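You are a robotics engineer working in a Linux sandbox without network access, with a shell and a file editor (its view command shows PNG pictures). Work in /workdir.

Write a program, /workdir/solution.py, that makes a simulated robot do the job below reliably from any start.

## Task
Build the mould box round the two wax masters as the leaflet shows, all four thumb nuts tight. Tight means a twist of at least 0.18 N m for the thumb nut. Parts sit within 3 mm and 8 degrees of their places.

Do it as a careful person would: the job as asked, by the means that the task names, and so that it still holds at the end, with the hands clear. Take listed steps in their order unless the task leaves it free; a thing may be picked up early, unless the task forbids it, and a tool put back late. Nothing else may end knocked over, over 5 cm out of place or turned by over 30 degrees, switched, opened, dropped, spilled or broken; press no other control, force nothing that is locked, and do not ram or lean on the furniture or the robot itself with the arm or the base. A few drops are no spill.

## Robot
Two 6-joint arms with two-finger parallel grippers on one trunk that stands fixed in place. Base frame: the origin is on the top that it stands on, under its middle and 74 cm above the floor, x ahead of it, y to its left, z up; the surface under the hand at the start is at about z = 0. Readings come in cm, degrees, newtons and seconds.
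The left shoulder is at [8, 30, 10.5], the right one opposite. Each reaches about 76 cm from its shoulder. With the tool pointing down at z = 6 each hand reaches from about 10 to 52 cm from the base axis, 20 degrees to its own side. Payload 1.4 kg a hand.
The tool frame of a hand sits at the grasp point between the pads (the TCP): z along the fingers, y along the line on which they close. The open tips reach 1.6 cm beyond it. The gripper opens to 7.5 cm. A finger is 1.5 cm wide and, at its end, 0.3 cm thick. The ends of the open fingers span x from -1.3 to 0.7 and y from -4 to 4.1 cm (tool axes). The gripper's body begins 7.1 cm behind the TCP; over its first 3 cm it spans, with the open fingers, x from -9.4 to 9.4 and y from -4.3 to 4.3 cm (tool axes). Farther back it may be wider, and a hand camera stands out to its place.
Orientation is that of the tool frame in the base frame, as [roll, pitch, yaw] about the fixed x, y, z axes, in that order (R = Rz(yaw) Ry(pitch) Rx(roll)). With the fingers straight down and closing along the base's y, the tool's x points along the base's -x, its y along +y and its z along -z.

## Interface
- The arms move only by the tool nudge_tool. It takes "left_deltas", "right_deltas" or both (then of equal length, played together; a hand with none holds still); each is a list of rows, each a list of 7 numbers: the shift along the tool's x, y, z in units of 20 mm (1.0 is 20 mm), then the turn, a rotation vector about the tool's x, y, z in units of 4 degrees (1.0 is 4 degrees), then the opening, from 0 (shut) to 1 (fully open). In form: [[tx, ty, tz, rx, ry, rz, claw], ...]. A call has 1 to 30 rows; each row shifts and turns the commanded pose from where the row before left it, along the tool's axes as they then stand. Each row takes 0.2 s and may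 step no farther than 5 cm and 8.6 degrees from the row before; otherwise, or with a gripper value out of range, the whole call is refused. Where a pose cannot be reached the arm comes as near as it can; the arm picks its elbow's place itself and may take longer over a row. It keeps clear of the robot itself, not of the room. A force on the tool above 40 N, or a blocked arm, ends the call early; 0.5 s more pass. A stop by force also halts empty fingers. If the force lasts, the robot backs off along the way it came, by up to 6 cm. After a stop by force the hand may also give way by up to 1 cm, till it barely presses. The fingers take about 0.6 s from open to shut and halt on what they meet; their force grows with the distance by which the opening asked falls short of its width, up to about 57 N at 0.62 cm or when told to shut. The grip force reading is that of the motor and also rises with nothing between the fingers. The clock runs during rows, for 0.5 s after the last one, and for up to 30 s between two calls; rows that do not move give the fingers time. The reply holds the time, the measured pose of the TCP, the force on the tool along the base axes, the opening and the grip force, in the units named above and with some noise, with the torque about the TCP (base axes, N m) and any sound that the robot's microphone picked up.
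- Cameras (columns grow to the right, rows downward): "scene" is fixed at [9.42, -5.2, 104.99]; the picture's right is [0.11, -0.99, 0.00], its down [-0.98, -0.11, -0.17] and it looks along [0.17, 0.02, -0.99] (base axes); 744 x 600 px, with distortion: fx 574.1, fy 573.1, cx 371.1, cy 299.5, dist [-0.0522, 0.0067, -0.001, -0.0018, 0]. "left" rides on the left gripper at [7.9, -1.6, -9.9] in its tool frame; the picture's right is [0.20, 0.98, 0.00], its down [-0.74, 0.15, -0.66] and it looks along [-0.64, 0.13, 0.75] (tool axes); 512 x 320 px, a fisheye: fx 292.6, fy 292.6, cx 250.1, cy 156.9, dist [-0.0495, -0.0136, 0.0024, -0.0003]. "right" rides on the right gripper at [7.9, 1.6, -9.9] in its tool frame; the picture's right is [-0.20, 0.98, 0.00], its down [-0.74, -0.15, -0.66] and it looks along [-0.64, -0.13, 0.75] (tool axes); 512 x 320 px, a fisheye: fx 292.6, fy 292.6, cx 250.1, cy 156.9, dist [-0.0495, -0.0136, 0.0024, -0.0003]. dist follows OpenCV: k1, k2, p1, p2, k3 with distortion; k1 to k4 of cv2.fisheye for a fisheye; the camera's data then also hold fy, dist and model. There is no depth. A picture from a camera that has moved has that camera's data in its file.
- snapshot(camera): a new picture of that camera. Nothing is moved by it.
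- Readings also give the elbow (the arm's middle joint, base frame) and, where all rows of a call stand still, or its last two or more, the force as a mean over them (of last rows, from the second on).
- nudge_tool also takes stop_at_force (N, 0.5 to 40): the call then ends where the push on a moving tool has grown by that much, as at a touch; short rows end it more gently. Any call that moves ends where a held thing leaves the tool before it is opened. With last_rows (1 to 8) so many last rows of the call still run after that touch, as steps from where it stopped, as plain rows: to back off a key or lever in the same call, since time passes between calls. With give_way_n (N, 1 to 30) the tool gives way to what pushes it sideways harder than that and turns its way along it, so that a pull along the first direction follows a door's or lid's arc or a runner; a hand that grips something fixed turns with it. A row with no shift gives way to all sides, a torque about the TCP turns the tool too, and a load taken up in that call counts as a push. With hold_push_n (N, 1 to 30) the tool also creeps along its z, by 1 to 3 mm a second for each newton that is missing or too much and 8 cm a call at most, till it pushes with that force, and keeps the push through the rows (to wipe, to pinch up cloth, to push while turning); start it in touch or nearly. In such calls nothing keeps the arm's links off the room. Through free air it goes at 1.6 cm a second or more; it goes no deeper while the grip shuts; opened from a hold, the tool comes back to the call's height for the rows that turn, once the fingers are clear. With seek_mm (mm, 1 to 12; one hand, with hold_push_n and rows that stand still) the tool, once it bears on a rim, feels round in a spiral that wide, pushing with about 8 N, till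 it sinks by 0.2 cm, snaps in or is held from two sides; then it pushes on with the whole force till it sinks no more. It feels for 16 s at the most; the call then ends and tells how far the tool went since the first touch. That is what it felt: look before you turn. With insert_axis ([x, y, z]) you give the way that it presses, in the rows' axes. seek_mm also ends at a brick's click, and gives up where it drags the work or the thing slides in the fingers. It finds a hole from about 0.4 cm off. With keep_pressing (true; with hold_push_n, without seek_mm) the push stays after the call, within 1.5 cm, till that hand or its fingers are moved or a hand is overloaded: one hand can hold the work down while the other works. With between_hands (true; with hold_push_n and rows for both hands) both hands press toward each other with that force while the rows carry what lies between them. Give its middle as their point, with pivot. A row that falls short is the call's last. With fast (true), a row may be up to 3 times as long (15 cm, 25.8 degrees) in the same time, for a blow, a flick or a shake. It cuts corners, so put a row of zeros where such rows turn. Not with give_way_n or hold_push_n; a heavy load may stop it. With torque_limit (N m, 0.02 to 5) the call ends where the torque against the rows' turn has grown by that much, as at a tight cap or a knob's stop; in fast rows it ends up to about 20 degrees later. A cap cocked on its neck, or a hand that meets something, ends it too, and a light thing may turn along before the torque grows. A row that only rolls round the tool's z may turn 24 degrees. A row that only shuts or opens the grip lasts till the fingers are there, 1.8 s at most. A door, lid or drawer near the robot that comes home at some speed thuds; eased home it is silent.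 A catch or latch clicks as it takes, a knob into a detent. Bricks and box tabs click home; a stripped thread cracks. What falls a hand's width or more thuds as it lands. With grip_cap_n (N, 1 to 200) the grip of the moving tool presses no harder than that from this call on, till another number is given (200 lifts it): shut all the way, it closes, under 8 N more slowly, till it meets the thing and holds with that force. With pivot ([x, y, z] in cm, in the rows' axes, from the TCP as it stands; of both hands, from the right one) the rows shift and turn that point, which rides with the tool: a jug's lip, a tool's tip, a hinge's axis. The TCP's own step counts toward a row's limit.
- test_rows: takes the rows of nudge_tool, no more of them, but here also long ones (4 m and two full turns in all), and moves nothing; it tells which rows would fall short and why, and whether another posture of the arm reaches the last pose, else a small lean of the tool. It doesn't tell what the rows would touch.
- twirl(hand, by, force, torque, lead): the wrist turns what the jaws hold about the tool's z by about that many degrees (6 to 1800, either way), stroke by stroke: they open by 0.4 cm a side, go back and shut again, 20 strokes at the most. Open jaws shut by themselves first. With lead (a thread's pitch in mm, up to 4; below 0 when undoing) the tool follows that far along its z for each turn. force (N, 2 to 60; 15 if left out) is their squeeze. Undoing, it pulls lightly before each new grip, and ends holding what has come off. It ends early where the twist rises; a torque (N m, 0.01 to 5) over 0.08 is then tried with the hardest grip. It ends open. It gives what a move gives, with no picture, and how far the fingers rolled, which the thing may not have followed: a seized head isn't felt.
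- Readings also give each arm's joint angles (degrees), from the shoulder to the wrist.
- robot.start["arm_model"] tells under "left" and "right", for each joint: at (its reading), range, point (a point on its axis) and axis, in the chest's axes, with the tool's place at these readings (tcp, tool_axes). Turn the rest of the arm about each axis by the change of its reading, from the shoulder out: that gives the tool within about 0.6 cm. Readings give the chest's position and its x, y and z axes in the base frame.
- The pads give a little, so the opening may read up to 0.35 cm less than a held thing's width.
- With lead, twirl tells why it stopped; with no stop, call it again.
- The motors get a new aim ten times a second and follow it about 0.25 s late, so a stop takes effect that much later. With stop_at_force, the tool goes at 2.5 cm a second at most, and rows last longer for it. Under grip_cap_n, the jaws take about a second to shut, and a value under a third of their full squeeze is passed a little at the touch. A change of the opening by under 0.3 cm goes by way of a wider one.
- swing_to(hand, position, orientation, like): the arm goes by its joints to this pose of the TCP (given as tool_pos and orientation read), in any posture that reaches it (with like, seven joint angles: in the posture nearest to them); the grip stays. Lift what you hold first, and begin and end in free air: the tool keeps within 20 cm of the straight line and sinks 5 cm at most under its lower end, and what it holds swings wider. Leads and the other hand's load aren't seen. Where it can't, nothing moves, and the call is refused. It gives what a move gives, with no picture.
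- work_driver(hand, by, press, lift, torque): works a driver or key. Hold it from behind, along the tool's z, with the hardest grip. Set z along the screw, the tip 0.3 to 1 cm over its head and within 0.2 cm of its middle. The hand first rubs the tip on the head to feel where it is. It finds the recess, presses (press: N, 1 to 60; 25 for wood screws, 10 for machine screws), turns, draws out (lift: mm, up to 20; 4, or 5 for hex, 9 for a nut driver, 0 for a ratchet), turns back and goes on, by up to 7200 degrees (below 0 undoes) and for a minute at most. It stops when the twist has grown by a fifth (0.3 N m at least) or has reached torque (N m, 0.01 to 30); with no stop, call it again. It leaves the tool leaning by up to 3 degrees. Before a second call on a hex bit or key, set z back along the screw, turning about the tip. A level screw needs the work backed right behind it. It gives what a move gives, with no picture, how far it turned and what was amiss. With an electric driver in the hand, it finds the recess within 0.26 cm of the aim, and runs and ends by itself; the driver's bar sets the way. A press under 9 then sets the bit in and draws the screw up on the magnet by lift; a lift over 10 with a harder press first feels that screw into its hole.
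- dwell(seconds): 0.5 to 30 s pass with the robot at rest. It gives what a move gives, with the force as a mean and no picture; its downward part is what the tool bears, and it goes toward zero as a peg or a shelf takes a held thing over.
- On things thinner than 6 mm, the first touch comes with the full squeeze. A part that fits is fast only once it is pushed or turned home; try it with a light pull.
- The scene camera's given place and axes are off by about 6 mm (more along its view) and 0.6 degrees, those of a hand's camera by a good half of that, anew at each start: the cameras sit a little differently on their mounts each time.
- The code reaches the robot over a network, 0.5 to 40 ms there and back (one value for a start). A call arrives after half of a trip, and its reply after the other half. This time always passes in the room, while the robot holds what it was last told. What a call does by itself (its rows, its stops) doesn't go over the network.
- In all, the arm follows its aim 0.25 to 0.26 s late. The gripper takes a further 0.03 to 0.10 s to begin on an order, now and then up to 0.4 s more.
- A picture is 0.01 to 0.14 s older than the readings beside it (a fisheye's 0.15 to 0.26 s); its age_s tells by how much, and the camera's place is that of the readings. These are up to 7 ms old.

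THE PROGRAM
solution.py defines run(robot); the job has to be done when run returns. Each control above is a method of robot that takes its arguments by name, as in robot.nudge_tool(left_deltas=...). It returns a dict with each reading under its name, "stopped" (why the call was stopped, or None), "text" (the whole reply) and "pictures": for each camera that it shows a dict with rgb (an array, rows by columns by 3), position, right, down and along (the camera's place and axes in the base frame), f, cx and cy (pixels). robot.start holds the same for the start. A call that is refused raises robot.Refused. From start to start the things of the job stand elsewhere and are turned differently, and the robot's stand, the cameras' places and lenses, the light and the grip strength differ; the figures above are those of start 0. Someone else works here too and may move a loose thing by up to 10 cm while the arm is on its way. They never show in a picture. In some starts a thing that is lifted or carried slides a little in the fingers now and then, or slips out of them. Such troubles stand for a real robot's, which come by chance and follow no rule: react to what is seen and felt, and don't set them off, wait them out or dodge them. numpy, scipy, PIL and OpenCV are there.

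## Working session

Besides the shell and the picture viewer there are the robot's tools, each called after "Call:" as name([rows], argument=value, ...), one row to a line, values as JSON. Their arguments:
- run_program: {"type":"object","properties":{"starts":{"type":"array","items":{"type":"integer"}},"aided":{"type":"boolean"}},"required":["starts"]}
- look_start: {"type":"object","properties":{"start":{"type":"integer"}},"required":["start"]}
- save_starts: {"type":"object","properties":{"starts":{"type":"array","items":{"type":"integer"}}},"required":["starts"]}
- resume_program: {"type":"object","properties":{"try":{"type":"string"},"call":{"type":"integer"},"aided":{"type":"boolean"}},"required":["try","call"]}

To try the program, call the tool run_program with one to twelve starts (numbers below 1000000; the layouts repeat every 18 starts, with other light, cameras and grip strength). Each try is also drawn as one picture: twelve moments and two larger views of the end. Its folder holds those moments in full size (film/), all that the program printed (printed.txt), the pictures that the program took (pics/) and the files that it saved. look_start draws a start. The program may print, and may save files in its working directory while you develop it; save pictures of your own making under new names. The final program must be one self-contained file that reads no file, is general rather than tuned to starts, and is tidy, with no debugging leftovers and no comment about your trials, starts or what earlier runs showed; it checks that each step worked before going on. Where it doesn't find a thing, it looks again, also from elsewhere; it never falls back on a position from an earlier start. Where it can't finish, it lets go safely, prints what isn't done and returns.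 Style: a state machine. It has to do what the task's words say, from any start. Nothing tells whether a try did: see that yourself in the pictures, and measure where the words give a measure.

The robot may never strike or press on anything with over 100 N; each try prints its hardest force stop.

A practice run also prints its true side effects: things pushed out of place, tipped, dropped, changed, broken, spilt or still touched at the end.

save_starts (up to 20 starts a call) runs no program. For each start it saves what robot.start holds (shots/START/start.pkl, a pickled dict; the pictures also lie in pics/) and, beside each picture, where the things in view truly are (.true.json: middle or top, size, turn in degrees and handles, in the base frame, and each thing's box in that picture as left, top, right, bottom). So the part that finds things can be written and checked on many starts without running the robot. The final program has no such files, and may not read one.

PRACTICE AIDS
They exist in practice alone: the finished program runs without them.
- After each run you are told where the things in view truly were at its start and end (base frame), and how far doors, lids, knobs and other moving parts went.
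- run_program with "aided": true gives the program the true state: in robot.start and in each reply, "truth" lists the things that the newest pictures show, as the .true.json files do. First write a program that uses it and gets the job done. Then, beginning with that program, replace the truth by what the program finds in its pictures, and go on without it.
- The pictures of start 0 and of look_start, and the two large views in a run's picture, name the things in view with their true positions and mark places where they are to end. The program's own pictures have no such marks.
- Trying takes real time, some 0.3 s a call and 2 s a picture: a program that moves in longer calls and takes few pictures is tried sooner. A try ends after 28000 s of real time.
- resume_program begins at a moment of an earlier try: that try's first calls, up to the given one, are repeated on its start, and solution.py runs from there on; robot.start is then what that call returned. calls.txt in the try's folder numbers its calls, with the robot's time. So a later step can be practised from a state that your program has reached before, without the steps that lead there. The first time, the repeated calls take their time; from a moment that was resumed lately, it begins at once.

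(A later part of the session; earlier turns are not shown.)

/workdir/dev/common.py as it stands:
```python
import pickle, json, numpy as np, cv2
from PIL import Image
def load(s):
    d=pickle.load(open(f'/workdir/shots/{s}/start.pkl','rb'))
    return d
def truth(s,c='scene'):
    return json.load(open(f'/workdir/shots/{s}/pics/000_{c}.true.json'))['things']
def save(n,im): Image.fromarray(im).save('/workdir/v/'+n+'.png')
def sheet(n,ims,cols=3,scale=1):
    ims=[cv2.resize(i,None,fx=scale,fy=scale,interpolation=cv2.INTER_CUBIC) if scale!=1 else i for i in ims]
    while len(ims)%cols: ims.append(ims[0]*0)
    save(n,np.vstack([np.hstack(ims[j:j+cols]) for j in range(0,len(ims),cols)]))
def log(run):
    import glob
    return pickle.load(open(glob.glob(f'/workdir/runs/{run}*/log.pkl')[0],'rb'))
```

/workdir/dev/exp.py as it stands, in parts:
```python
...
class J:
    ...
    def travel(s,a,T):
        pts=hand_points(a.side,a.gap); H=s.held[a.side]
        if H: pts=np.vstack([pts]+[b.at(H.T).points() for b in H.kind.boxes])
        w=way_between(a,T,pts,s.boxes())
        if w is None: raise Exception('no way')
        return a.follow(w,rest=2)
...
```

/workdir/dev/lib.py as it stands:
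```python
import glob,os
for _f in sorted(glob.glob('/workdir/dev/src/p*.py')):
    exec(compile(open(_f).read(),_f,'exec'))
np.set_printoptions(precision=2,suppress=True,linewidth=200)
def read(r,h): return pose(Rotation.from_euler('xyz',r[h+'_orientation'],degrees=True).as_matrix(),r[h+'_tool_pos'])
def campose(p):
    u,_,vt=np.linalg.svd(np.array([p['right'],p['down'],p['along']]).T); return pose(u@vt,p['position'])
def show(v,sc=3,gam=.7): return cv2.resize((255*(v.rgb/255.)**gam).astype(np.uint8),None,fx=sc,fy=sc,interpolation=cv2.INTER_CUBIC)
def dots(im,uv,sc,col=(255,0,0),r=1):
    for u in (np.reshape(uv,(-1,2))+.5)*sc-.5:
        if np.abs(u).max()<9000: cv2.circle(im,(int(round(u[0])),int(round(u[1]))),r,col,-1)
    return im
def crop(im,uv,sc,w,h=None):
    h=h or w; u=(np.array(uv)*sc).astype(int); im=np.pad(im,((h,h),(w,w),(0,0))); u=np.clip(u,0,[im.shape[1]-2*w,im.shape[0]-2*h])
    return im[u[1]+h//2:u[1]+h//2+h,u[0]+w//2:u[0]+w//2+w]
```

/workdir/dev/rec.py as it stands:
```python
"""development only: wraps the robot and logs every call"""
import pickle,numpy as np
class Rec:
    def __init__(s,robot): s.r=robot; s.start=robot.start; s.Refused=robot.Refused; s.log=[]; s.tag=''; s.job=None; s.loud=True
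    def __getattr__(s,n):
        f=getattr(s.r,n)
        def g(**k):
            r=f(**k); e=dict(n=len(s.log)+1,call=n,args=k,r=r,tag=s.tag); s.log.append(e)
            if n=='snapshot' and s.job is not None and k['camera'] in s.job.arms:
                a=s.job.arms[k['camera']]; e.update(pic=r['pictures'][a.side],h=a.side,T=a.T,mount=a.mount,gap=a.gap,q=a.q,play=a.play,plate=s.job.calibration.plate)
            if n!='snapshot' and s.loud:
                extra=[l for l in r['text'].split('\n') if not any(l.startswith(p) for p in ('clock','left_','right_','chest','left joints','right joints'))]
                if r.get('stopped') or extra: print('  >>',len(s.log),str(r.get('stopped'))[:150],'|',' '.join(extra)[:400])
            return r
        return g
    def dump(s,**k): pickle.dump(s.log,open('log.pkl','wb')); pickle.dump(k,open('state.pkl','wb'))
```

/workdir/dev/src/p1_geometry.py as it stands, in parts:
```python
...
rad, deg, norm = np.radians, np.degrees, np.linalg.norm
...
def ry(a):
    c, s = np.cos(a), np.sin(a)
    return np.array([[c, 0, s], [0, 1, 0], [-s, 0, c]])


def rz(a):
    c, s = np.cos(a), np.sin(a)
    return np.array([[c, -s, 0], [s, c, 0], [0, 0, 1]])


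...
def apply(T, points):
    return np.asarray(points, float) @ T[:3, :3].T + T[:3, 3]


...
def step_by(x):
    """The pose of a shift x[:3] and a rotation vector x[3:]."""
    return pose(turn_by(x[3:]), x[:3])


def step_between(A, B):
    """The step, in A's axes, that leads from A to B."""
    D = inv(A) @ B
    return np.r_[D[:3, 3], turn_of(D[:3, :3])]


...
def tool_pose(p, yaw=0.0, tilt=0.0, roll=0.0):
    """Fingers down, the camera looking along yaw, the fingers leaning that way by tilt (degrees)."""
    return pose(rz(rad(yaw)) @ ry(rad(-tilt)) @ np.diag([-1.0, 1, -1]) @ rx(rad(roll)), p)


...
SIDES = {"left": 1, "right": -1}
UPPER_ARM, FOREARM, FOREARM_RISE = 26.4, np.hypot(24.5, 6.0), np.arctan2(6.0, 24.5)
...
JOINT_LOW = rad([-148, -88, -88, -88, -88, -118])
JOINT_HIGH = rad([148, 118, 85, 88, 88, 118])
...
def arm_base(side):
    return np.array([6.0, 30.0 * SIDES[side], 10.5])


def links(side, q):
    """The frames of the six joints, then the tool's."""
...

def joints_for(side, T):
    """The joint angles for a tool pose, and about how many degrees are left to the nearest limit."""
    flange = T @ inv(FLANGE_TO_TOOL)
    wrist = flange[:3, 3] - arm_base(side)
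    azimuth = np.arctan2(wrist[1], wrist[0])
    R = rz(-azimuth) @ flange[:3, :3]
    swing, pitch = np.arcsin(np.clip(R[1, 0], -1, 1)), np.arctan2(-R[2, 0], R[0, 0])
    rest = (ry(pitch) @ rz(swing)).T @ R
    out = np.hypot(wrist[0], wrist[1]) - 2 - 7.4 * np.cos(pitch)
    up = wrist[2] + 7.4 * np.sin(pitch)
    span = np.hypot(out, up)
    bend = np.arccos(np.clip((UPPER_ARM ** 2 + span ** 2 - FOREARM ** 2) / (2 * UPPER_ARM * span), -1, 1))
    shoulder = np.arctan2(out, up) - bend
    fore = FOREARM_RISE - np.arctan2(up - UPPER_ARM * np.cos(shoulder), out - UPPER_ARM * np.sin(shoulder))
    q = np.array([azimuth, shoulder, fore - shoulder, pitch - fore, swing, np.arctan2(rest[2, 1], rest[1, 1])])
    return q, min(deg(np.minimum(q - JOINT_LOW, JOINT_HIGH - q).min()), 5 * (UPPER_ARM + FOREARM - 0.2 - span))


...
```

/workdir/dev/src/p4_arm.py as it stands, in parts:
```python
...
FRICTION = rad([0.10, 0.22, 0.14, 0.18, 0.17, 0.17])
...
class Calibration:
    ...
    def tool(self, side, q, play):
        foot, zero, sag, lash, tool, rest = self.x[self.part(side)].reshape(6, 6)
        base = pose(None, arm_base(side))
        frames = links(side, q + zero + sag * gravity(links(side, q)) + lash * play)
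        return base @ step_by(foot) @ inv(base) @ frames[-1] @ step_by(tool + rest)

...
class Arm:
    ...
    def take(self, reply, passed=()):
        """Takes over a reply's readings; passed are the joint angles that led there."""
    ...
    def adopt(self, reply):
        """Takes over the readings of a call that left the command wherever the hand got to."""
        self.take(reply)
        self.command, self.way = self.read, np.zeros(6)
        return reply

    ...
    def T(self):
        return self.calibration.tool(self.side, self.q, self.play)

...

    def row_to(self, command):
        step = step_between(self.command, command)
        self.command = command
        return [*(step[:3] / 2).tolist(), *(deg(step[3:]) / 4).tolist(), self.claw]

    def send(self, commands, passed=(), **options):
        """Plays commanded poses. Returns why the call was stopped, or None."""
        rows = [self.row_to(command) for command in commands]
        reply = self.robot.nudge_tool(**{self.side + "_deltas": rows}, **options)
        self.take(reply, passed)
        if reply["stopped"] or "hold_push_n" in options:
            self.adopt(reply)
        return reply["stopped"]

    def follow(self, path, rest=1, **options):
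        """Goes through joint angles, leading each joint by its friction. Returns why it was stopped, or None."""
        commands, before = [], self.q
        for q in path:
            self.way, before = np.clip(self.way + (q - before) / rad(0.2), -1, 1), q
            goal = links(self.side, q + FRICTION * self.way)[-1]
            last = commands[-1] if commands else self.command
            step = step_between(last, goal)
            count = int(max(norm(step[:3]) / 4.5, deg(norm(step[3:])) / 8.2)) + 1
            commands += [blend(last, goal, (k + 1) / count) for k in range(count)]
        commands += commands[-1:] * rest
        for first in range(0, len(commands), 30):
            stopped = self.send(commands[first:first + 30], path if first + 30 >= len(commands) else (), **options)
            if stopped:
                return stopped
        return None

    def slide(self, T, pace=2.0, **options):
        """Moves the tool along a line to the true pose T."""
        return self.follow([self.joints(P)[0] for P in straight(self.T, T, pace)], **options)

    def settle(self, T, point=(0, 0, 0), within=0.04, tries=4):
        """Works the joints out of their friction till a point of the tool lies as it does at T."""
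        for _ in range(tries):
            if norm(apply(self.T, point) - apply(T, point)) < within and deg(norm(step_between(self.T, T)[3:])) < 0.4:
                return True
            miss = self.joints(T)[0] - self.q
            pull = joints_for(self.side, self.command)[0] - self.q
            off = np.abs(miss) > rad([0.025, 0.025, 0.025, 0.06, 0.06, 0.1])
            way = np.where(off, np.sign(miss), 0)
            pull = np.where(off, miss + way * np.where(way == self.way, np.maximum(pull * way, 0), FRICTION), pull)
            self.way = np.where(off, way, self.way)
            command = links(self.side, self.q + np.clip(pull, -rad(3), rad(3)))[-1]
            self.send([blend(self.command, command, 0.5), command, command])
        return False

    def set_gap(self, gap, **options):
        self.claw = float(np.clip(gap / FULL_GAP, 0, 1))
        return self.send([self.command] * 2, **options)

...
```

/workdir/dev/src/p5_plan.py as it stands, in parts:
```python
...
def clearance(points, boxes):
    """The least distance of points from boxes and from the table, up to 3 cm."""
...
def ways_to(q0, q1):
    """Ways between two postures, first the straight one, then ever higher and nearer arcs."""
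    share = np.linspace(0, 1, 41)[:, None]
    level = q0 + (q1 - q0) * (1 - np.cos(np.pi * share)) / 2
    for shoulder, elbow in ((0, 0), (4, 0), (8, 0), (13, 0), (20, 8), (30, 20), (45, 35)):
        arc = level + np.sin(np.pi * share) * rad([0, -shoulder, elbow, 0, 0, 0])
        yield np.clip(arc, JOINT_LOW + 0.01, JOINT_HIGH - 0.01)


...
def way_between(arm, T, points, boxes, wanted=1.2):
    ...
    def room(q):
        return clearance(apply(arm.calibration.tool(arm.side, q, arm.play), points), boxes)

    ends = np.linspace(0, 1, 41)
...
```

View /workdir/runs/008_start0/film.png

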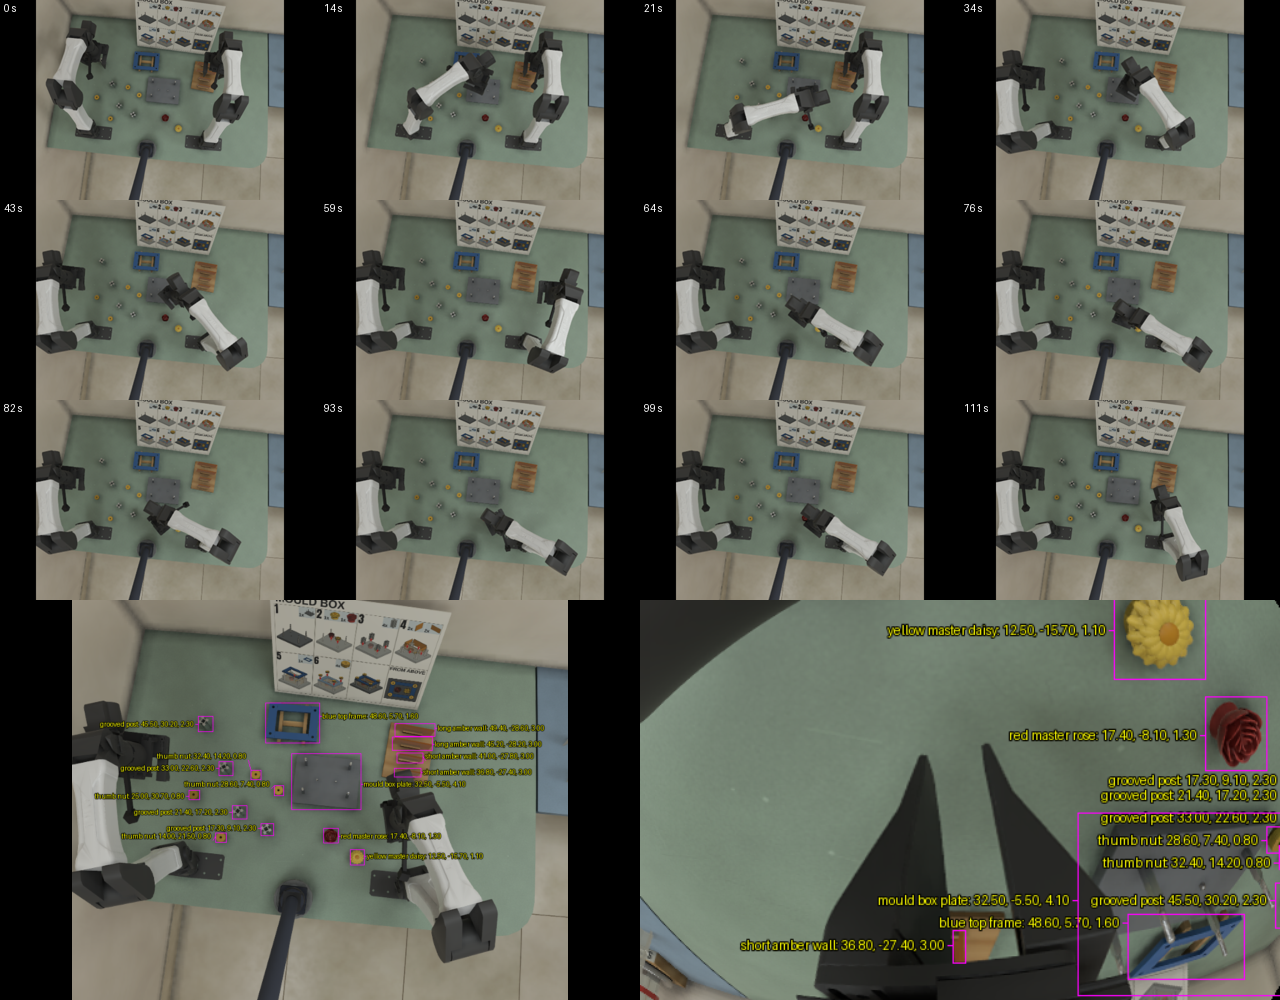

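```bash
cd /workdir/dev; python - <<'E'
from common import *
from lib import *
L=log('008'); prev=None
for e in L:
    if e['call']=='nudge_tool' and 'right_deltas' in e['args']:
        if e['n']>=55:
            C=read(prev,'right'); rows=e['args']['right_deltas']; print(e['n'],e['tag'],len(rows),e['r']['right_tool_pos'],e['r']['right_joint angles'])
            if e['n']==59:
              for i,r in enumerate(rows):
                C=C@step_by(np.r_[np.array(r[:3])*2,rad(4)*np.array(r[3:6])]); q=joints_for('right',C)[0]
                print('    ',i+1,C[:3,3],deg(q),apply(C,(8.6,1.6,-10.6)))
    if e['call']=='nudge_tool': prev=e['r']
print(L[58]['r']['text'])
E
```

```text
56 daisy 6 [12.27, -15.91, 8.44] [65.5, -26.8, 0.0, 133.2, 64.2, 96.7, 28.3]
57 daisy 8 [13.3, -15.59, 6.58] [55.7, -16.3, 0.0, 131.7, 64.1, 92.0, 37.5]
59 daisy 22 [12.74, -17.16, 6.85] [60.9, -19.7, 0.0, 133.4, 64.0, 88.9, 0.3]
     1 [ 13.   -15.93   6.5 ] [ 56.43 -16.99  42.42  64.16  -2.15  35.81] [  4.02 -17.31  16.82]
     2 [ 12.83 -16.14   6.57] [ 57.01 -17.57  42.66  64.19  -1.85  32.37] [  3.99 -18.19  16.89]
     3 [ 12.64 -16.46   6.58] [ 57.74 -18.04  43.    64.23  -1.39  27.22] [  4.13 -19.44  16.94]
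     4 [ 12.51 -16.75   6.63] [ 58.6  -18.58  43.24  64.28  -0.86  21.22] [  4.47 -20.78  17.02]
     5 [ 12.43 -17.01   6.67] [ 59.46 -19.12  43.48  64.32  -0.33  15.22] [  4.98 -22.04  17.07]
     6 [ 12.39 -17.24   6.71] [ 60.32 -19.66  43.73  64.37   0.2    9.22] [  5.64 -23.2   17.09]
     7 [ 12.39 -17.43   6.74] [ 61.18 -20.2   43.97  64.41   0.73   3.22] [  6.43 -24.23  17.09]
     8 [ 12.42 -17.57   6.76] [ 62.04 -20.74  44.21  64.46   1.26  -2.78] [  7.35 -25.12  17.06]
     9 [ 12.48 -17.66   6.78] [ 62.9  -21.29  44.45  64.5    1.79  -8.77] [  8.36 -25.85  17.02]
     10 [ 12.56 -17.71   6.79] [ 63.76 -21.83  44.7   64.55   2.32 -14.76] [  9.46 -26.43  16.95]
     11 [ 12.64 -17.7    6.79] [ 64.62 -22.37  44.94  64.59   2.85 -20.75] [ 10.61 -26.83  16.86]
     12 [ 12.74 -17.63   6.79] [ 65.48 -22.91  45.18  64.63   3.38 -26.74] [ 11.81 -27.05  16.76]
     13 [ 12.82 -17.51   6.79] [ 66.34 -23.45  45.42  64.68   3.91 -32.72] [ 13.02 -27.09  16.65]
     14 [ 12.9  -17.34   6.79] [ 67.19 -23.99  45.66  64.72   4.44 -38.71] [ 14.22 -26.94  16.53]
     15 [ 12.96 -17.11   6.78] [ 68.05 -24.53  45.9   64.76   4.97 -44.69] [ 15.4  -26.62  16.41]
     16 [ 13.   -16.83   6.78] [ 68.91 -25.07  46.14  64.78   5.5  -50.67] [ 16.52 -26.11  16.29]
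     17 [ 13.01 -16.5    6.79] [ 69.77 -25.61  46.38  64.8    6.03 -56.65] [ 17.58 -25.44  16.17]
     18 [ 12.98 -16.19   6.8 ] [ 70.51 -26.07  46.59  64.82   6.48 -61.77] [ 18.41 -24.74  16.08]
     19 [ 12.95 -15.96   6.8 ] [ 71.   -26.38  46.73  64.84   6.78 -65.18] [ 18.93 -24.22  16.03]
     20 [ 12.93 -15.85   6.81] [ 71.25 -26.54  46.8   64.84   6.94 -66.89] [ 19.17 -23.93  16.  ]
     21 [ 12.93 -15.85   6.81] [ 71.25 -26.54  46.8   64.84   6.94 -66.89] [ 19.17 -23.93  16.  ]
     22 [ 12.93 -15.85   6.81] [ 71.25 -26.54  46.8   64.84   6.94 -66.89] [ 19.17 -23.93  16.  ]
61 short wall 2 [12.7, -17.16, 6.85] [60.9, -19.7, 0.0, 133.4, 64.1, 88.8, 0.2]
62 short wall 22 [12.36, -24.11, 9.1] [27.3, -31.5, 0.0, 135.6, 79.5, 90.8, 35.3]
64 short wall 30 [16.39, -9.15, 7.2] [48.8, -6.1, 0.0, 123.8, 70.0, 83.0, 117.5]
65 short wall 4 [15.49, -9.15, 7.26] [50.4, -7.0, 0.0, 124.5, 69.9, 83.1, 114.9]
67 short wall 30 [16.38, -9.49, 7.03] [48.2, -6.7, 0.0, 124.7, 69.8, 83.0, 117.7]
68 short wall 24 [17.84, -25.15, 6.27] [21.0, -21.1, 0.0, 135.9, 65.4, 90.7, 6.3]
clock: 99.2
left_tool_pos: [26.1, 36.17, 16.82]
left_orientation: [-179.3, 10.2, -178.8]
left_ft_force: [0.2, -0.5, -0.6]
left_ft_torque: [0.0, -0.01, 0.01]
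left_finger_gap: 7.51
left_grasp_force: 0.0
left_joint angles: [-16.6, -12.1, 0.0, 104.6, 77.9, 86.7, -15.1]
left_elbow: [2.6, 28.99, 36.29]
right_tool_pos: [12.74, -17.16, 6.85]
right_orientation: [178.9, 2.3, -119.4]
right_ft_force: [-0.4, -0.2, 0.9]
right_ft_torque: [0.05, 0.0, 0.01]
right_finger_gap: 5.7
right_grasp_force: 0.1
right_joint angles: [60.9, -19.7, 0.0, 133.4, 64.0, 88.9, 0.3]
right_elbow: [2.59, -36.0, 35.39]
right hand out of reach, approached as far as the arm can: row 8 (row 8: the arm would meet the robot's body; short by 0.1 cm and 3.0 degrees)
right joints allow a turn about the tool's z of: [120.0, 0.0]
chest position: [0.0, -0.01, 10.49]
chest axes: [[1.0, 0.0, 0.0], [0.0, 1.0, 0.0], [0.0, 0.0, 1.0]]
```

```bash
cd /workdir/dev; python - <<'E'
s=open('src/p1_geometry.py').read()
s=s.replace('''def joints_for(side, T):''','''def upper_arm_room(side, q, T):
    """Centimetres left between the upper arm and the camera or the tail of the gripper."""
    turn = rz(q[0])
    points = apply(T, [(8.6, -1.6 * SIDES[side], -10.6), (-8, 0, -7), (0, 0, 0)]) - arm_base(side) - 2 * turn[:, 0]
    axis = turn @ ry(q[1])[:, 2]
    return norm(points - np.outer(np.clip(points @ axis, -5, UPPER_ARM), axis), axis=1).min() - 7.5


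def joints_for(side, T):''')
s=s.replace('''    return q, min(deg(np.minimum(q - JOINT_LOW, JOINT_HIGH - q).min()), 5 * (UPPER_ARM + FOREARM - 0.2 - span))''','''    stretch = UPPER_ARM + FOREARM - 0.2 - span
    return q, min(deg(np.minimum(q - JOINT_LOW, JOINT_HIGH - q).min()), 5 * stretch, 4 * upper_arm_room(side, q, T))''')
open('src/p1_geometry.py','w').write(s)
s=open('src/p5_plan.py').read()
s=s.replace('''        return clearance(apply(arm.calibration.tool(arm.side, q, arm.play), points), boxes)
''','''        tool = arm.calibration.tool(arm.side, q, arm.play)
        return min(clearance(apply(tool, points), boxes), upper_arm_room(arm.side, q, tool) + wanted)
''')
s=s.replace('''((0, 0), (4, 0), (8, 0), (13, 0), (20, 8), (30, 20), (45, 35)):''','''((0, 0), (4, 0), (8, 0), (13, 0), (0, -12), (0, -25), (20, 8), (30, 20), (45, 35)):''')
s=s.replace("first the straight one, then ever higher and nearer arcs","first the straight one, then higher, wider and nearer arcs")
open('src/p5_plan.py','w').write(s)
s=open('src/p4_arm.py').read()
a=s.index('    def row_to(');b=s.index('    def slide(')
s=s[:a]+'''    def send(self, commands, passed=(), **options):
        """Plays commanded poses. Returns why the call was stopped or fell short, or None."""
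        rows = []
        for command in commands:
            step = step_between(self.command, command)
            count = int(max(norm(step[:3]) / 4.5, deg(norm(step[3:])) / 8.2)) + 1
            for left in range(count, 0, -1):
                step = step_between(self.command, command) / left
                rows.append([*(step[:3] / 2).tolist(), *(deg(step[3:]) / 4).tolist(), self.claw])
                self.command = self.command @ step_by(step)
        for first in range(0, len(rows), 30):
            reply = self.robot.nudge_tool(**{self.side + "_deltas": rows[first:first + 30]}, **options)
            stopped = reply["stopped"] or ("out of reach" if "out of reach" in reply["text"] else None)
            if stopped or "hold_push_n" in options:
                self.adopt(reply)
                return stopped
        self.take(reply, passed)
        return None

    def follow(self, path, rest=1, **options):
        """Goes through joint angles, leading each joint by its friction. Returns why it was stopped, or None."""
        commands, before = [], self.q
        for q in path:
            self.way, before = np.clip(self.way + (q - before) / rad(0.2), -1, 1), q
            commands.append(links(self.side, q + FRICTION * self.way)[-1])
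        return self.send(commands + commands[-1:] * rest, path, **options)

'''+s[b:]
open('src/p4_arm.py','w').write(s)
E
```

```text
(no output)
```

Call:
run_program(starts=[0])

```text
start 0: the program ran to its end; ended at 198 s after 146 calls; force stops 0; side effects: none; picture: runs/009_start0/film.png
truly, at the start (base frame, cm): red master rose middle [17.4, -8.1, 1.3], turned -2.0 degrees; yellow master daisy middle [12.5, -15.7, 1.1], turned 34.0 degrees; grooved post middle [17.3, 9.1, 2.3], turned -145.0 degrees; grooved post middle [45.5, 30.2, 2.3], turned -26.0 degrees; grooved post middle [21.4, 17.2, 2.3], turned 58.0 degrees; grooved post middle [33.0, 22.6, 2.3], turned 36.0 degrees; long amber wall middle [49.4, -28.6, 3.0], turned -95.0 degrees; long amber wall middle [45.2, -28.2, 3.0], turned -95.0 degrees; short amber wall middle [41.0, -27.8, 3.0], turned -95.0 degrees; short amber wall middle [36.8, -27.4, 3.0], turned -95.0 degrees; blue top frame middle [48.6, 5.7, 1.6], turned -89.0 degrees; thumb nut middle [25.0, 30.7, 0.8], turned 26.0 degrees; thumb nut middle [14.0, 21.5, 0.8], turned 131.0 degrees; thumb nut middle [28.6, 7.4, 0.8], turned -34.0 degrees; thumb nut middle [32.4, 14.2, 0.8], turned -156.0 degrees; wall rest middle [43.1, -28.0, 0.9], turned -95.0 degrees
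truly, at the end (base frame, cm): red master rose middle [17.4, -8.1, 1.3], turned -2.0 degrees; yellow master daisy middle [12.5, -15.7, 1.1], turned 34.0 degrees; grooved post middle [17.3, 9.1, 2.3], turned -145.0 degrees; grooved post middle [45.5, 30.2, 2.3], turned -26.0 degrees; grooved post middle [21.4, 17.2, 2.3], turned 58.0 degrees; grooved post middle [33.0, 22.6, 2.3], turned 36.0 degrees; long amber wall middle [49.4, -28.6, 3.0], turned -95.0 degrees; long amber wall middle [45.2, -28.2, 3.0], turned -95.0 degrees; short amber wall middle [41.0, -27.8, 3.0], turned -95.0 degrees; short amber wall middle [36.8, -27.4, 3.0], turned -95.0 degrees; blue top frame middle [48.6, 5.7, 1.6], turned -89.0 degrees; thumb nut middle [14.0, 21.5, 0.8], turned 131.0 degrees; thumb nut middle [28.6, 7.4, 0.8], turned -34.0 degrees; thumb nut middle [32.4, 14.2, 0.8], turned -156.0 degrees; frame rest middle [48.6, 5.7, 0.6], turned -89.0 degrees; mould box plate middle [32.5, -5.5, 4.1], turned -90.0 degrees
mount True [  8.23  -1.71 -10.5 ]
mount True [ 7.65  1.44 -9.31]
rose 0.9 10.000000000000028
   [ 0.09 -0.17 -0.01 -0.    0.33 -0.4 ] [-0.05 -0.05  0.08 -0.02 -0.06 -0.16] 4 [-0.03 -0.11 -0.04]
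daisy 1.1 10.000000000000028
   [-0.08 -0.02  0.01  0.13  0.07  0.26] [-0.01 -0.09 -0.04 -0.19 -0.06 -0.03] 3 [0.02 0.01 0.02]
short wall 1.2 10.000000000000028
   [-0.1  -0.02 -0.1  -0.26 -0.01  0.47] [-0.06 -0.    0.14 -0.01  0.03 -0.02] 4 [-0.04  0.03  0.06]
long wall 2.3 19.99999999999997
   [ 0.03 -0.15  0.14 -0.04 -0.29  0.09] [ 0.    0.13  0.47  0.08 -0.42  0.02] 4 [ 0.05 -0.01  0.05]
post 0.8 10.000000000000028
   [ 0.    0.18 -0.07  0.12  0.44  0.15] [-0.17  0.08  0.02 -0.07  0.19 -0.03] 4 [-0.07  0.05 -0.03]
post 0.8 10.000000000000028
   [-0.19  0.12  0.05  0.03  0.07  0.17] [-0.11  0.14  0.01 -0.04  0.02  0.15] 4 [-0.33  0.02 -0.28]
nut 1.1 0.0
   [-0.15 -0.02  0.04 -0.07  0.02  0.06] [-0.16  0.    0.04 -0.08  0.19  0.37] 4 [ 0.13 -0.02  0.06]
nut 1.1 0.0
   [-0.02  0.08 -0.01 -0.32  0.18  0.21] [-0.13  0.1   0.13 -0.09  0.14  0.29] 4 [ 0.14 -0.12  0.04]
frame 1.3 19.99999999999997
   [-0.09  0.1   0.05 -0.12  0.22  0.05] [-0.04  0.02  0.12 -0.23  0.16  0.15] 4 [ 0.01 -0.06 -0.  ]
```

```bash
cd /workdir/dev; cat > b2.py <<'E'
from common import *
from lib import *
L=log('009'); d=load(0); C={h:read(d,h) for h in SIDES}
for e in L:
    if e['call']!='nudge_tool': continue
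    h='left' if 'left_deltas' in e['args'] else 'right'; rows=e['args'][h+'_deltas']
    for r in rows: C[h]=C[h]@step_by(np.r_[np.array(r[:3])*2,rad(4)*np.array(r[3:6])])
    qc=deg(joints_for(h,C[h])[0]); qr=deg(joints_for(h,read(e['r'],h))[0])
    if len(rows)==3 and e['tag'] in('post','long wall','nut'): print(e['n'],'dcmd',qc-pc,'pull',qc-pr,'moved',qr-pr,'left',qc-qr)
    elif e['tag'] in('post','long wall','nut'): print(e['n'],len(rows),'left',qc-qr)
    pc,pr=qc,qr
E
python b2.py | cut -c1-190 | head -44
```

```text
74 2 left [-0.3  -0.58 -0.04  0.36  0.22 -0.45]
75 9 left [ 0.09  0.33 -0.07  0.16  0.18  0.13]
77 4 left [-0.   -0.25 -0.1  -0.3   0.21  0.27]
79 4 left [-0.03  0.57  0.28 -0.41  0.08  0.05]
80 dcmd [-0.2   0.21  0.14 -0.23 -0.33 -0.34] pull [-0.23  0.78  0.42 -0.64 -0.25 -0.29] moved [-0.15  0.38 -0.08 -0.17 -0.09 -0.09] left [-0.08  0.4   0.5  -0.46 -0.16 -0.2 ]
81 dcmd [-0.09  0.21  0.21  0.   -0.    0.  ] pull [-0.17  0.62  0.7  -0.46 -0.16 -0.2 ] moved [ 0.07  0.38  0.4  -0.02 -0.15 -0.27] left [-0.24  0.23  0.31 -0.44 -0.    0.06]
82 dcmd [-0.11 -0.62 -0.63  0.    0.27  0.32] pull [-0.34 -0.39 -0.32 -0.44  0.27  0.38] moved [-0.24 -0.06 -0.45 -0.09 -0.04  0.43] left [-0.1  -0.33  0.13 -0.35  0.31 -0.05]
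83 dcmd [ 0.   -0.11  0.25 -0.    0.13 -0.32] pull [-0.1  -0.44  0.38 -0.35  0.44 -0.37] moved [ 0.07 -0.18  0.22 -0.03  0.   -0.03] left [-0.17 -0.26  0.17 -0.32  0.44 -0.33]
85 6 left [-0.16  0.05  0.35  0.01  0.12 -0.06]
86 17 left [-0.21 -0.41  0.45 -0.41 -0.27  0.33]
87 2 left [-0.04 -0.29  0.28  0.09  0.2  -0.08]
88 13 left [-0.33  0.22 -0.05 -0.24  0.54 -0.4 ]
90 4 left [-0.02  0.32  0.27 -0.53  0.54  0.11]
92 4 left [ 0.04  0.54 -0.1  -0.29  0.35  0.15]
93 dcmd [ 0.17  0.32 -0.28 -0.11  0.18  0.13] pull [ 0.21  0.86 -0.38 -0.41  0.54  0.29] moved [-0.11  0.55 -0.01 -0.21  0.27 -0.02] left [ 0.32  0.31 -0.38 -0.2   0.27  0.3 ]
94 dcmd [ 0.22 -0.76 -0.24  0.47 -0.52  0.13] pull [ 0.55 -0.45 -0.62  0.28 -0.25  0.44] moved [ 0.38 -0.03 -0.48  0.29 -0.22  0.28] left [ 0.17 -0.42 -0.13 -0.01 -0.03  0.16]
95 dcmd [ 0.05 -0.2   0.47 -0.28  0.27 -0.46] pull [ 0.22 -0.62  0.33 -0.3   0.24 -0.31] moved [-0.04 -0.68  0.36 -0.27  0.23 -0.42] left [ 0.26  0.06 -0.03 -0.03  0.01  0.12]
96 dcmd [ 0.07  0.63 -0.23  0.29 -0.27  0.32] pull [ 0.33  0.68 -0.26  0.26 -0.27  0.44] moved [ 0.05  0.42  0.    0.16 -0.17  0.04] left [ 0.27  0.26 -0.26  0.1  -0.09  0.39]
98 6 left [ 0.04 -0.12 -0.31  0.15 -0.09  0.1 ]
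99 2 left [ 0.04 -0.12 -0.29  0.12 -0.09  0.1 ]
100 15 left [-0.07  0.58 -0.59  0.18 -0.18  0.17]
102 4 left [-0.38  0.46 -0.22 -0.29 -0.1  -0.36]
104 4 left [-0.29  0.45 -0.2  -0.1  -0.04 -0.22]
105 dcmd [-0.22  0.23 -0.28  0.36  0.   -0.  ] pull [-0.5   0.67 -0.48  0.26 -0.04 -0.22] moved [-0.29  0.22  0.05  0.08 -0.04 -0.16] left [-0.21  0.46 -0.52  0.18 -0.   -0.05]
106 dcmd [ 0.39  0.   -0.38  0.    0.25  0.33] pull [ 0.17  0.46 -0.91  0.18  0.24  0.28] moved [ 0.18  0.09 -0.31  0.   -0.    0.07] left [-0.01  0.37 -0.6   0.18  0.25  0.21]
107 dcmd [ 0.   -0.67 -0.13  0.    0.08  0.  ] pull [-0.01 -0.3  -0.72  0.18  0.32  0.21] moved [ 0.06 -0.12 -0.21  0.09  0.3   0.14] left [-0.07 -0.18 -0.52  0.09  0.02  0.07]
108 dcmd [-0.    0.43  0.74 -0.   -0.33 -0.  ] pull [-0.07  0.26  0.22  0.09 -0.32  0.07] moved [-0.1  -0.1   1.01 -0.33 -0.07  0.04] left [ 0.02  0.36 -0.79  0.42 -0.25  0.03]
110 6 left [-0.01 -0.44 -0.38  0.38 -0.06  0.02]
111 2 left [ 0.06 -0.41 -0.3   0.32 -0.15 -0.  ]
112 13 left [-0.01  0.1  -0.11 -0.26  0.17 -0.15]
114 4 left [-0.2   0.33 -0.13 -0.36  0.24 -0.34]
116 4 left [-0.05  0.44 -0.   -0.46  0.22  0.05]
117 dcmd [-0.16  0.22 -0.28 -0.28 -0.    0.33] pull [-0.22  0.66 -0.28 -0.75  0.22  0.38] moved [-0.15  0.59 -0.07 -0.36  0.16  0.16] left [-0.07  0.07 -0.22 -0.39  0.06  0.22]
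118 dcmd [-0.   -0.66 -0.09  0.64 -0.34 -0.  ] pull [-0.07 -0.59 -0.3   0.25 -0.28  0.22] moved [ 0.11 -0.42 -0.02  0.25 -0.24  0.11] left [-0.18 -0.17 -0.28  0.01 -0.04  0.12]
119 dcmd [-0.05  0.43 -0.07 -0.3   0.    0.  ] pull [-0.23  0.26 -0.35 -0.29 -0.04  0.12] moved [-0.06  0.08  0.   -0.17  0.03 -0.07] left [-0.16  0.18 -0.35 -0.11 -0.07  0.18]
120 dcmd [-0.03 -0.44 -0.07  0.   -0.   -0.  ] pull [-0.19 -0.26 -0.42 -0.11 -0.07  0.18] moved [-0.19 -0.06 -0.28 -0.06  0.05  0.21] left [-0.   -0.19 -0.14 -0.05 -0.12 -0.02]
122 6 left [ 0.19 -0.27 -0.17  0.18 -0.15  0.1 ]
123 2 left [ 0.13 -0.26 -0.16  0.19 -0.06  0.04]
124 14 left [-0.27  0.33 -0.33  0.24  0.21  0.08]
126 4 left [-0.17  0.37  0.14 -0.5   0.2   0.17]
128 4 left [-0.25  0.58 -0.07 -0.41  0.33  0.2 ]
129 dcmd [-0.15  0.36 -0.28 -0.23  0.16  0.12] pull [-0.39  0.95 -0.35 -0.65  0.48  0.31] moved [-0.2   0.72 -0.25 -0.09  0.34  0.3 ] left [-0.19  0.23 -0.1  -0.56  0.15  0.02]
130 dcmd [ 0.35 -0.8  -0.   -0.14 -0.5  -0.32] pull [ 0.16 -0.58 -0.1  -0.7  -0.35 -0.3 ] moved [ 0.19 -0.64  0.43 -0.98 -0.19 -0.11] left [-0.03  0.06 -0.53  0.28 -0.16 -0.19]
131 dcmd [ 0.    0.43 -0.39  0.74  0.   -0.  ] pull [-0.03  0.49 -0.93  1.02 -0.16 -0.19] moved [ 0.01  0.08 -0.25  0.58 -0.17  0.01] left [-0.04  0.41 -0.68  0.44  0.01 -0.2 ]
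```

```bash
cd /workdir; cat > solution.py <<'E'
import sys; sys.path.insert(0,'/workdir/dev')
from exp import *
def run(robot):
    j=J(robot,0,(32.5,-5.5)); a=j.arms['right']
    try:
        j.travel(a,tool_pose((36,-4,12),20,15)); q0=a.q.copy(); qc=joints_for('right',a.command)[0]; out=[]
        for k in range(3): a.send([a.command]*3); print(deg(a.q-q0))
        for d in [1]*12+[-1]*18+[1]*10:
            qc=qc+rad(.1)*d*np.array([1,0,1,-1,1,1]); c=links('right',qc)[-1]; a.send([c,c]); out.append(np.r_[deg(qc-q0),deg(a.q-q0)])
        out=np.array(out)
        for k in range(6): print('j%d cmd %.2f:'%(k+1,out[0,k]),' '.join('%d'%round(100*v) for v in out[:,6+k]))
    finally: j.robot.dump(x=j.calibration.x)
E
```

```text
(no output)
```

Call:
run_program(starts=[0])

```text
start 0: the program ran to its end; ended at 43 s after 44 calls; force stops 0; side effects: none; picture: runs/010_start0/film.png
truly, at the start (base frame, cm): red master rose middle [17.4, -8.1, 1.3], turned -2.0 degrees; yellow master daisy middle [12.5, -15.7, 1.1], turned 34.0 degrees; grooved post middle [17.3, 9.1, 2.3], turned -145.0 degrees; grooved post middle [45.5, 30.2, 2.3], turned -26.0 degrees; grooved post middle [21.4, 17.2, 2.3], turned 58.0 degrees; grooved post middle [33.0, 22.6, 2.3], turned 36.0 degrees; long amber wall middle [49.4, -28.6, 3.0], turned -95.0 degrees; long amber wall middle [45.2, -28.2, 3.0], turned -95.0 degrees; short amber wall middle [41.0, -27.8, 3.0], turned -95.0 degrees; short amber wall middle [36.8, -27.4, 3.0], turned -95.0 degrees; blue top frame middle [48.6, 5.7, 1.6], turned -89.0 degrees; thumb nut middle [25.0, 30.7, 0.8], turned 26.0 degrees; thumb nut middle [14.0, 21.5, 0.8], turned 131.0 degrees; thumb nut middle [28.6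, 7.4, 0.8], turned -34.0 degrees; thumb nut middle [32.4, 14.2, 0.8], turned -156.0 degrees; wall rest middle [43.1, -28.0, 0.9], turned -95.0 degrees
truly, at the end (base frame, cm): red master rose middle [17.4, -8.1, 1.3], turned -2.0 degrees; yellow master daisy middle [12.5, -15.7, 1.1], turned 34.0 degrees; grooved post middle [17.3, 9.1, 2.3], turned -145.0 degrees; grooved post middle [45.5, 30.2, 2.3], turned -26.0 degrees; grooved post middle [21.4, 17.2, 2.3], turned 58.0 degrees; grooved post middle [33.0, 22.6, 2.3], turned 36.0 degrees; long amber wall middle [49.4, -28.6, 3.0], turned -95.0 degrees; long amber wall middle [45.2, -28.2, 3.0], turned -95.0 degrees; short amber wall middle [41.0, -27.8, 3.0], turned -95.0 degrees; short amber wall middle [36.8, -27.4, 3.0], turned -95.0 degrees; blue top frame middle [48.6, 5.7, 1.6], turned -89.0 degrees; thumb nut middle [25.0, 30.7, 0.8], turned 26.0 degrees; thumb nut middle [14.0, 21.5, 0.8], turned 131.0 degrees; thumb nut middle [28.6, 7.4, 0.8], turned -34.0 degrees; thumb nut middle [32.4, 14.2, 0.8], turned -156.0 degrees; mould box plate middle [32.5, -5.5, 4.1], turned -90.0 degrees
[ 0.01  0.02 -0.02  0.01 -0.    0.01]
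[ 0.01  0.02 -0.05  0.03 -0.    0.01]
[ 0.01  0.02 -0.05  0.03 -0.    0.01]
j1 cmd 0.47: 24 44 64 75 83 91 96 103 122 124 139 148 139 126 123 117 103 98 85 81 70 71 60 49 34 32 23 2 -4 -9 -7 -1 12 11 10 25 41 54 59 71
j2 cmd -0.02: -3 -9 -3 -1 2 4 2 16 3 4 9 3 11 7 5 17 12 14 25 22 17 18 28 17 15 27 26 21 14 17 17 20 10 12 13 13 10 10 11 13
j3 cmd -0.23: -3 3 -2 -36 -34 -33 14 17 37 49 46 51 43 54 58 4 12 -8 -53 -42 -71 -73 -70 -60 -55 -109 -110 -100 -86 -93 -93 -103 -63 -69 -70 -63 -58 -56 -58 -35
j4 cmd -0.16: -4 -7 -7 1 -1 -4 -59 -54 -72 -79 -80 -81 -73 -79 -82 -45 -50 -38 -9 -5 14 15 6 -3 -4 45 46 40 36 43 43 46 29 36 33 27 27 29 30 2
j5 cmd -0.32: 0 5 0 9 0 -2 25 21 22 34 31 38 41 42 43 31 35 23 36 9 17 17 -21 -22 -28 -46 -44 -39 -76 -84 -85 -74 -81 -61 -51 -55 -59 -40 -41 -34
j6 cmd 0.34: 22 42 61 69 67 75 80 88 106 109 123 132 134 130 127 121 107 101 89 86 74 75 64 53 39 37 28 8 -7 -12 -10 -14 -10 -1 -2 13 28 41 46 57
```

```bash
cd /workdir/dev; cat > b3.py <<'E'
from common import *
from lib import *
L=log('010'); d=load(0); C={h:read(d,h) for h in SIDES};O=[]
for e in L:
    h='right'; rows=e['args'][h+'_deltas']
    for r in rows: C[h]=C[h]@step_by(np.r_[np.array(r[:3])*2,rad(4)*np.array(r[3:6])])
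    R=read(e['r'],h)
    if e['n']==1: R0=R
    A=rz(-joints_for(h,R0)[0][0]); ja=np.array(e['r']['right_joint angles'])[[0,1,3,4,5,6]]
    print(e['n'],'cmd',10*A@(C[h][:3,3]-R0[:3,3]),'err',10*A@(R[:3,3]-C[h][:3,3]),deg(A@C[h][:3,:3]@step_between(C[h],R)[3:]),ja,e['r']['right_ft_force'])
E
python b3.py | head -34
```

```text
1 cmd [1.61 1.51 1.71] err [-1.61 -1.51 -1.71] [ 0.35  0.43 -0.04] [40.5 23.8 76.4 66.  94.5 20.1] [0.1, 0.1, 0.5]
2 cmd [1.61 1.51 1.71] err [-1.55 -1.44 -1.71] [ 0.35  0.43 -0.04] [40.5 23.7 76.4 66.  94.5 20.1] [0.6, 0.4, -1.0]
3 cmd [1.61 1.51 1.71] err [-1.55 -1.44 -1.61] [ 0.35  0.43 -0.04] [40.5 23.7 76.4 66.  94.5 20.1] [-0.2, -0.6, 0.2]
4 cmd [1.61 1.51 1.71] err [-1.55 -1.44 -1.61] [ 0.35  0.43 -0.04] [40.5 23.7 76.4 66.  94.5 20.1] [0.2, 0.1, -0.5]
5 cmd [1.66 2.57 1.27] err [-1.31 -0.77 -0.87] [ 0.29  0.31 -0.04] [40.7 23.8 76.4 66.  94.5 20.3] [-1.0, -0.1, -0.3]
6 cmd [1.7  3.63 0.84] err [-1.48 -0.13 -0.34] [ 0.26  0.28 -0.04] [40.9 23.7 76.4 65.9 94.5 20.5] [-0.2, 1.0, 0.4]
7 cmd [1.74 4.68 0.4 ] err [-1.28  0.18 -0.1 ] [ 0.13  0.29 -0.07] [41.1 23.8 76.4 65.9 94.6 20.7] [0.3, -0.8, 0.3]
8 cmd [ 1.78  5.74 -0.03] err [-0.27  0.2   1.83] [ 0.12  0.04 -0.05] [41.2 23.8 76.  66.  94.4 20.8] [1.9, 1.3, 0.0]
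9 cmd [ 1.81  6.8  -0.47] err [-0.32 -0.58  1.97] [-0.09  0.08 -0.  ] [41.3 23.8 76.  66.  94.5 20.8] [0.2, 0.8, 1.3]
10 cmd [ 1.84  7.86 -0.9 ] err [-0.26 -1.06  2.2 ] [-0.21  0.09 -0.03] [41.4 23.9 76.  66.  94.5 20.9] [-0.1, -0.2, 0.7]
11 cmd [ 1.87  8.91 -1.33] err [ 0.19 -0.95  0.73] [-0.06 -0.01  0.02] [41.4 23.9 76.5 65.5 94.3 20.9] [-0.4, 0.9, 0.1]
12 cmd [ 1.9   9.97 -1.76] err [-0.15 -1.6   0.06] [-0.2   0.22 -0.03] [41.5 23.9 76.7 65.3 94.3 21. ] [-0.3, -0.3, -0.3]
13 cmd [ 1.92 11.03 -2.19] err [-0.22 -1.17  0.49] [-0.27  0.09 -0.04] [41.7 23.9 76.7 65.3 94.3 21.2] [-0.4, 1.0, -0.1]
14 cmd [ 1.93 12.09 -2.63] err [-0.42 -1.68  0.33] [-0.26  0.16 -0.04] [41.7 23.9 76.8 65.3 94.2 21.2] [0.6, 0.6, 0.4]
15 cmd [ 1.95 13.14 -3.05] err [-0.23 -1.73  0.55] [-0.39  0.16 -0.07] [41.8 23.9 76.9 65.2 94.2 21.3] [0.1, -0.4, 1.1]
16 cmd [ 1.96 14.2  -3.48] err [-0.39 -1.88  1.18] [-0.42  0.13 -0.07] [41.9 23.9 76.9 65.2 94.1 21.4] [-0.6, -0.3, 0.2]
17 cmd [ 1.95 13.14 -3.05] err [-0.41 -1.32  0.55] [-0.26  0.22 -0.14] [41.8 23.9 76.9 65.2 94.1 21.4] [0.5, 0.5, 0.8]
18 cmd [ 1.93 12.09 -2.63] err [-0.53 -1.19 -0.07] [-0.14  0.22 -0.21] [41.7 23.8 77.  65.2 94.1 21.4] [1.3, 1.6, 0.6]
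19 cmd [ 1.92 11.03 -2.19] err [-0.57 -0.35 -0.61] [-0.02  0.21 -0.19] [41.7 23.9 77.  65.2 94.1 21.4] [-0.3, 0.2, -0.3]
20 cmd [ 1.9   9.97 -1.76] err [ 0.08 -0.09  0.66] [-0.02  0.15 -0.18] [41.6 23.9 76.5 65.6 94.2 21.3] [0.2, -0.1, -0.7]
21 cmd [ 1.87  8.91 -1.33] err [-0.03  0.03  0.13] [ 0.1   0.14 -0.16] [41.5 23.9 76.5 65.5 94.2 21.2] [-0.8, -1.2, 0.5]
22 cmd [ 1.84  7.86 -0.9 ] err [0.27 0.33 0.5 ] [ 0.1   0.08 -0.15] [41.4 24.  76.3 65.6 94.3 21.1] [-1.8, -1.9, -0.4]
23 cmd [ 1.81  6.8  -0.47] err [0.84 0.79 1.37] [ 0.31  0.04 -0.1 ] [41.3 24.  76.  65.8 94.2 21. ] [-0.6, 0.4, 0.0]
24 cmd [ 1.78  5.74 -0.03] err [0.33 0.74 0.63] [ 0.16  0.13 -0.15] [41.3 24.  76.  65.9 94.4 21. ] [-0.7, -0.9, 0.2]
25 cmd [1.74 4.68 0.4 ] err [0.63 1.18 1.8 ] [ 0.34 -0.   -0.1 ] [41.1 24.  75.7 66.2 94.4 20.8] [-1.3, -0.5, -0.1]
26 cmd [1.7  3.63 0.84] err [0.73 2.31 1.36] [ 0.46 -0.01 -0.07] [41.1 24.  75.7 66.2 94.4 20.8] [-0.8, -0.4, -0.3]
27 cmd [1.66 2.57 1.27] err [1.07 1.41 0.13] [ 0.18  0.03 -0.14] [41.  24.  75.8 66.  94.7 20.7] [-2.0, -1.2, -2.0]
28 cmd [1.61 1.51 1.71] err [ 1.05  1.61 -0.01] [ 0.27 -0.07 -0.11] [40.9 23.9 75.8 66.  94.8 20.6] [-0.4, -0.6, -0.4]
29 cmd [1.56 0.46 2.15] err [ 0.92  1.37 -0.55] [ 0.3  -0.05 -0.11] [40.7 24.  75.8 66.  94.8 20.5] [-1.1, -0.6, -1.1]
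30 cmd [ 1.51 -0.6   2.59] err [1.03 1.73 0.61] [ 0.24  0.01 -0.14] [40.8 24.  75.4 66.4 95.  20.5] [0.1, 0.1, -0.5]
31 cmd [ 1.45 -1.66  3.02] err [1.06 2.14 0.28] [ 0.36  0.   -0.11] [40.7 24.  75.4 66.4 95.  20.4] [-0.6, 0.2, 0.5]
32 cmd [ 1.39 -2.71  3.46] err [ 0.96  1.77 -0.26] [ 0.48 -0.01 -0.08] [40.5 24.  75.4 66.4 95.  20.2] [-0.6, -0.4, -0.2]
33 cmd [ 1.33 -3.77  3.9 ] err [ 0.58  1.23 -0.9 ] [ 0.21  0.03 -0.06] [40.4 23.9 75.5 66.4 95.3 20.1] [-0.4, -0.9, -0.2]
34 cmd [ 1.26 -4.83  4.35] err [ 0.63  1.64 -1.25] [ 0.24  0.05 -0.05] [40.3 23.9 75.6 66.4 95.3 20. ] [-1.0, 0.4, 0.3]
```

```bash
cd /workdir/dev; python - <<'E'
s=open('src/p4_arm.py').read()
a=s.index('    def settle(');b=s.index('    def set_gap(')
s=s[:a]+'''    def settle(self, T, point=(0, 0, 0), within=0.045, tries=5):
        """Works against the joints' friction till a point of the tool lies as it does at T, above all sideways."""
        for _ in range(tries):
            shift, turn = apply(T, point) - apply(self.T, point), step_between(self.T, T)[3:]
            if norm(shift * [1, 1, 0.3]) < within and deg(norm(turn)) < 0.45:
                return True
            turn = 0.8 * turn
            shift = self.T[:3, :3].T @ (shift * [1.1, 1.1, 0.7]) - np.cross(turn, point)
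            self.send([self.command @ step_by(np.r_[shift, turn])] * 2)
        return False

'''+s[b:]
open('src/p4_arm.py','w').write(s)
from common import *
L=[e for e in log('009') if 'pic' in e]
print([(i,e['tag']) for i,e in enumerate(L)])
P=[e['pic']['rgb'] for e in L if e['tag'] in('rose','daisy')]
sheet('a',P[:9],3)
E
```

```text
[(0, 'mount'), (1, 'cal'), (2, 'cal'), (3, 'cal'), (4, 'cal'), (5, 'cal'), (6, 'cal'), (7, 'mount'), (8, 'cal'), (9, 'cal'), (10, 'cal'), (11, 'cal'), (12, 'cal'), (13, 'cal'), (14, 'rose'), (15, 'rose'), (16, 'rose'), (17, 'rose'), (18, 'rose'), (19, 'rose'), (20, 'daisy'), (21, 'daisy'), (22, 'daisy'), (23, 'daisy'), (24, 'daisy'), (25, 'short wall'), (26, 'short wall'), (27, 'short wall'), (28, 'long wall'), (29, 'long wall'), (30, 'long wall'), (31, 'post'), (32, 'post'), (33, 'post'), (34, 'post'), (35, 'post'), (36, 'post'), (37, 'nut'), (38, 'nut'), (39, 'nut'), (40, 'nut'), (41, 'nut'), (42, 'nut'), (43, 'frame'), (44, 'frame'), (45, 'frame')]
```

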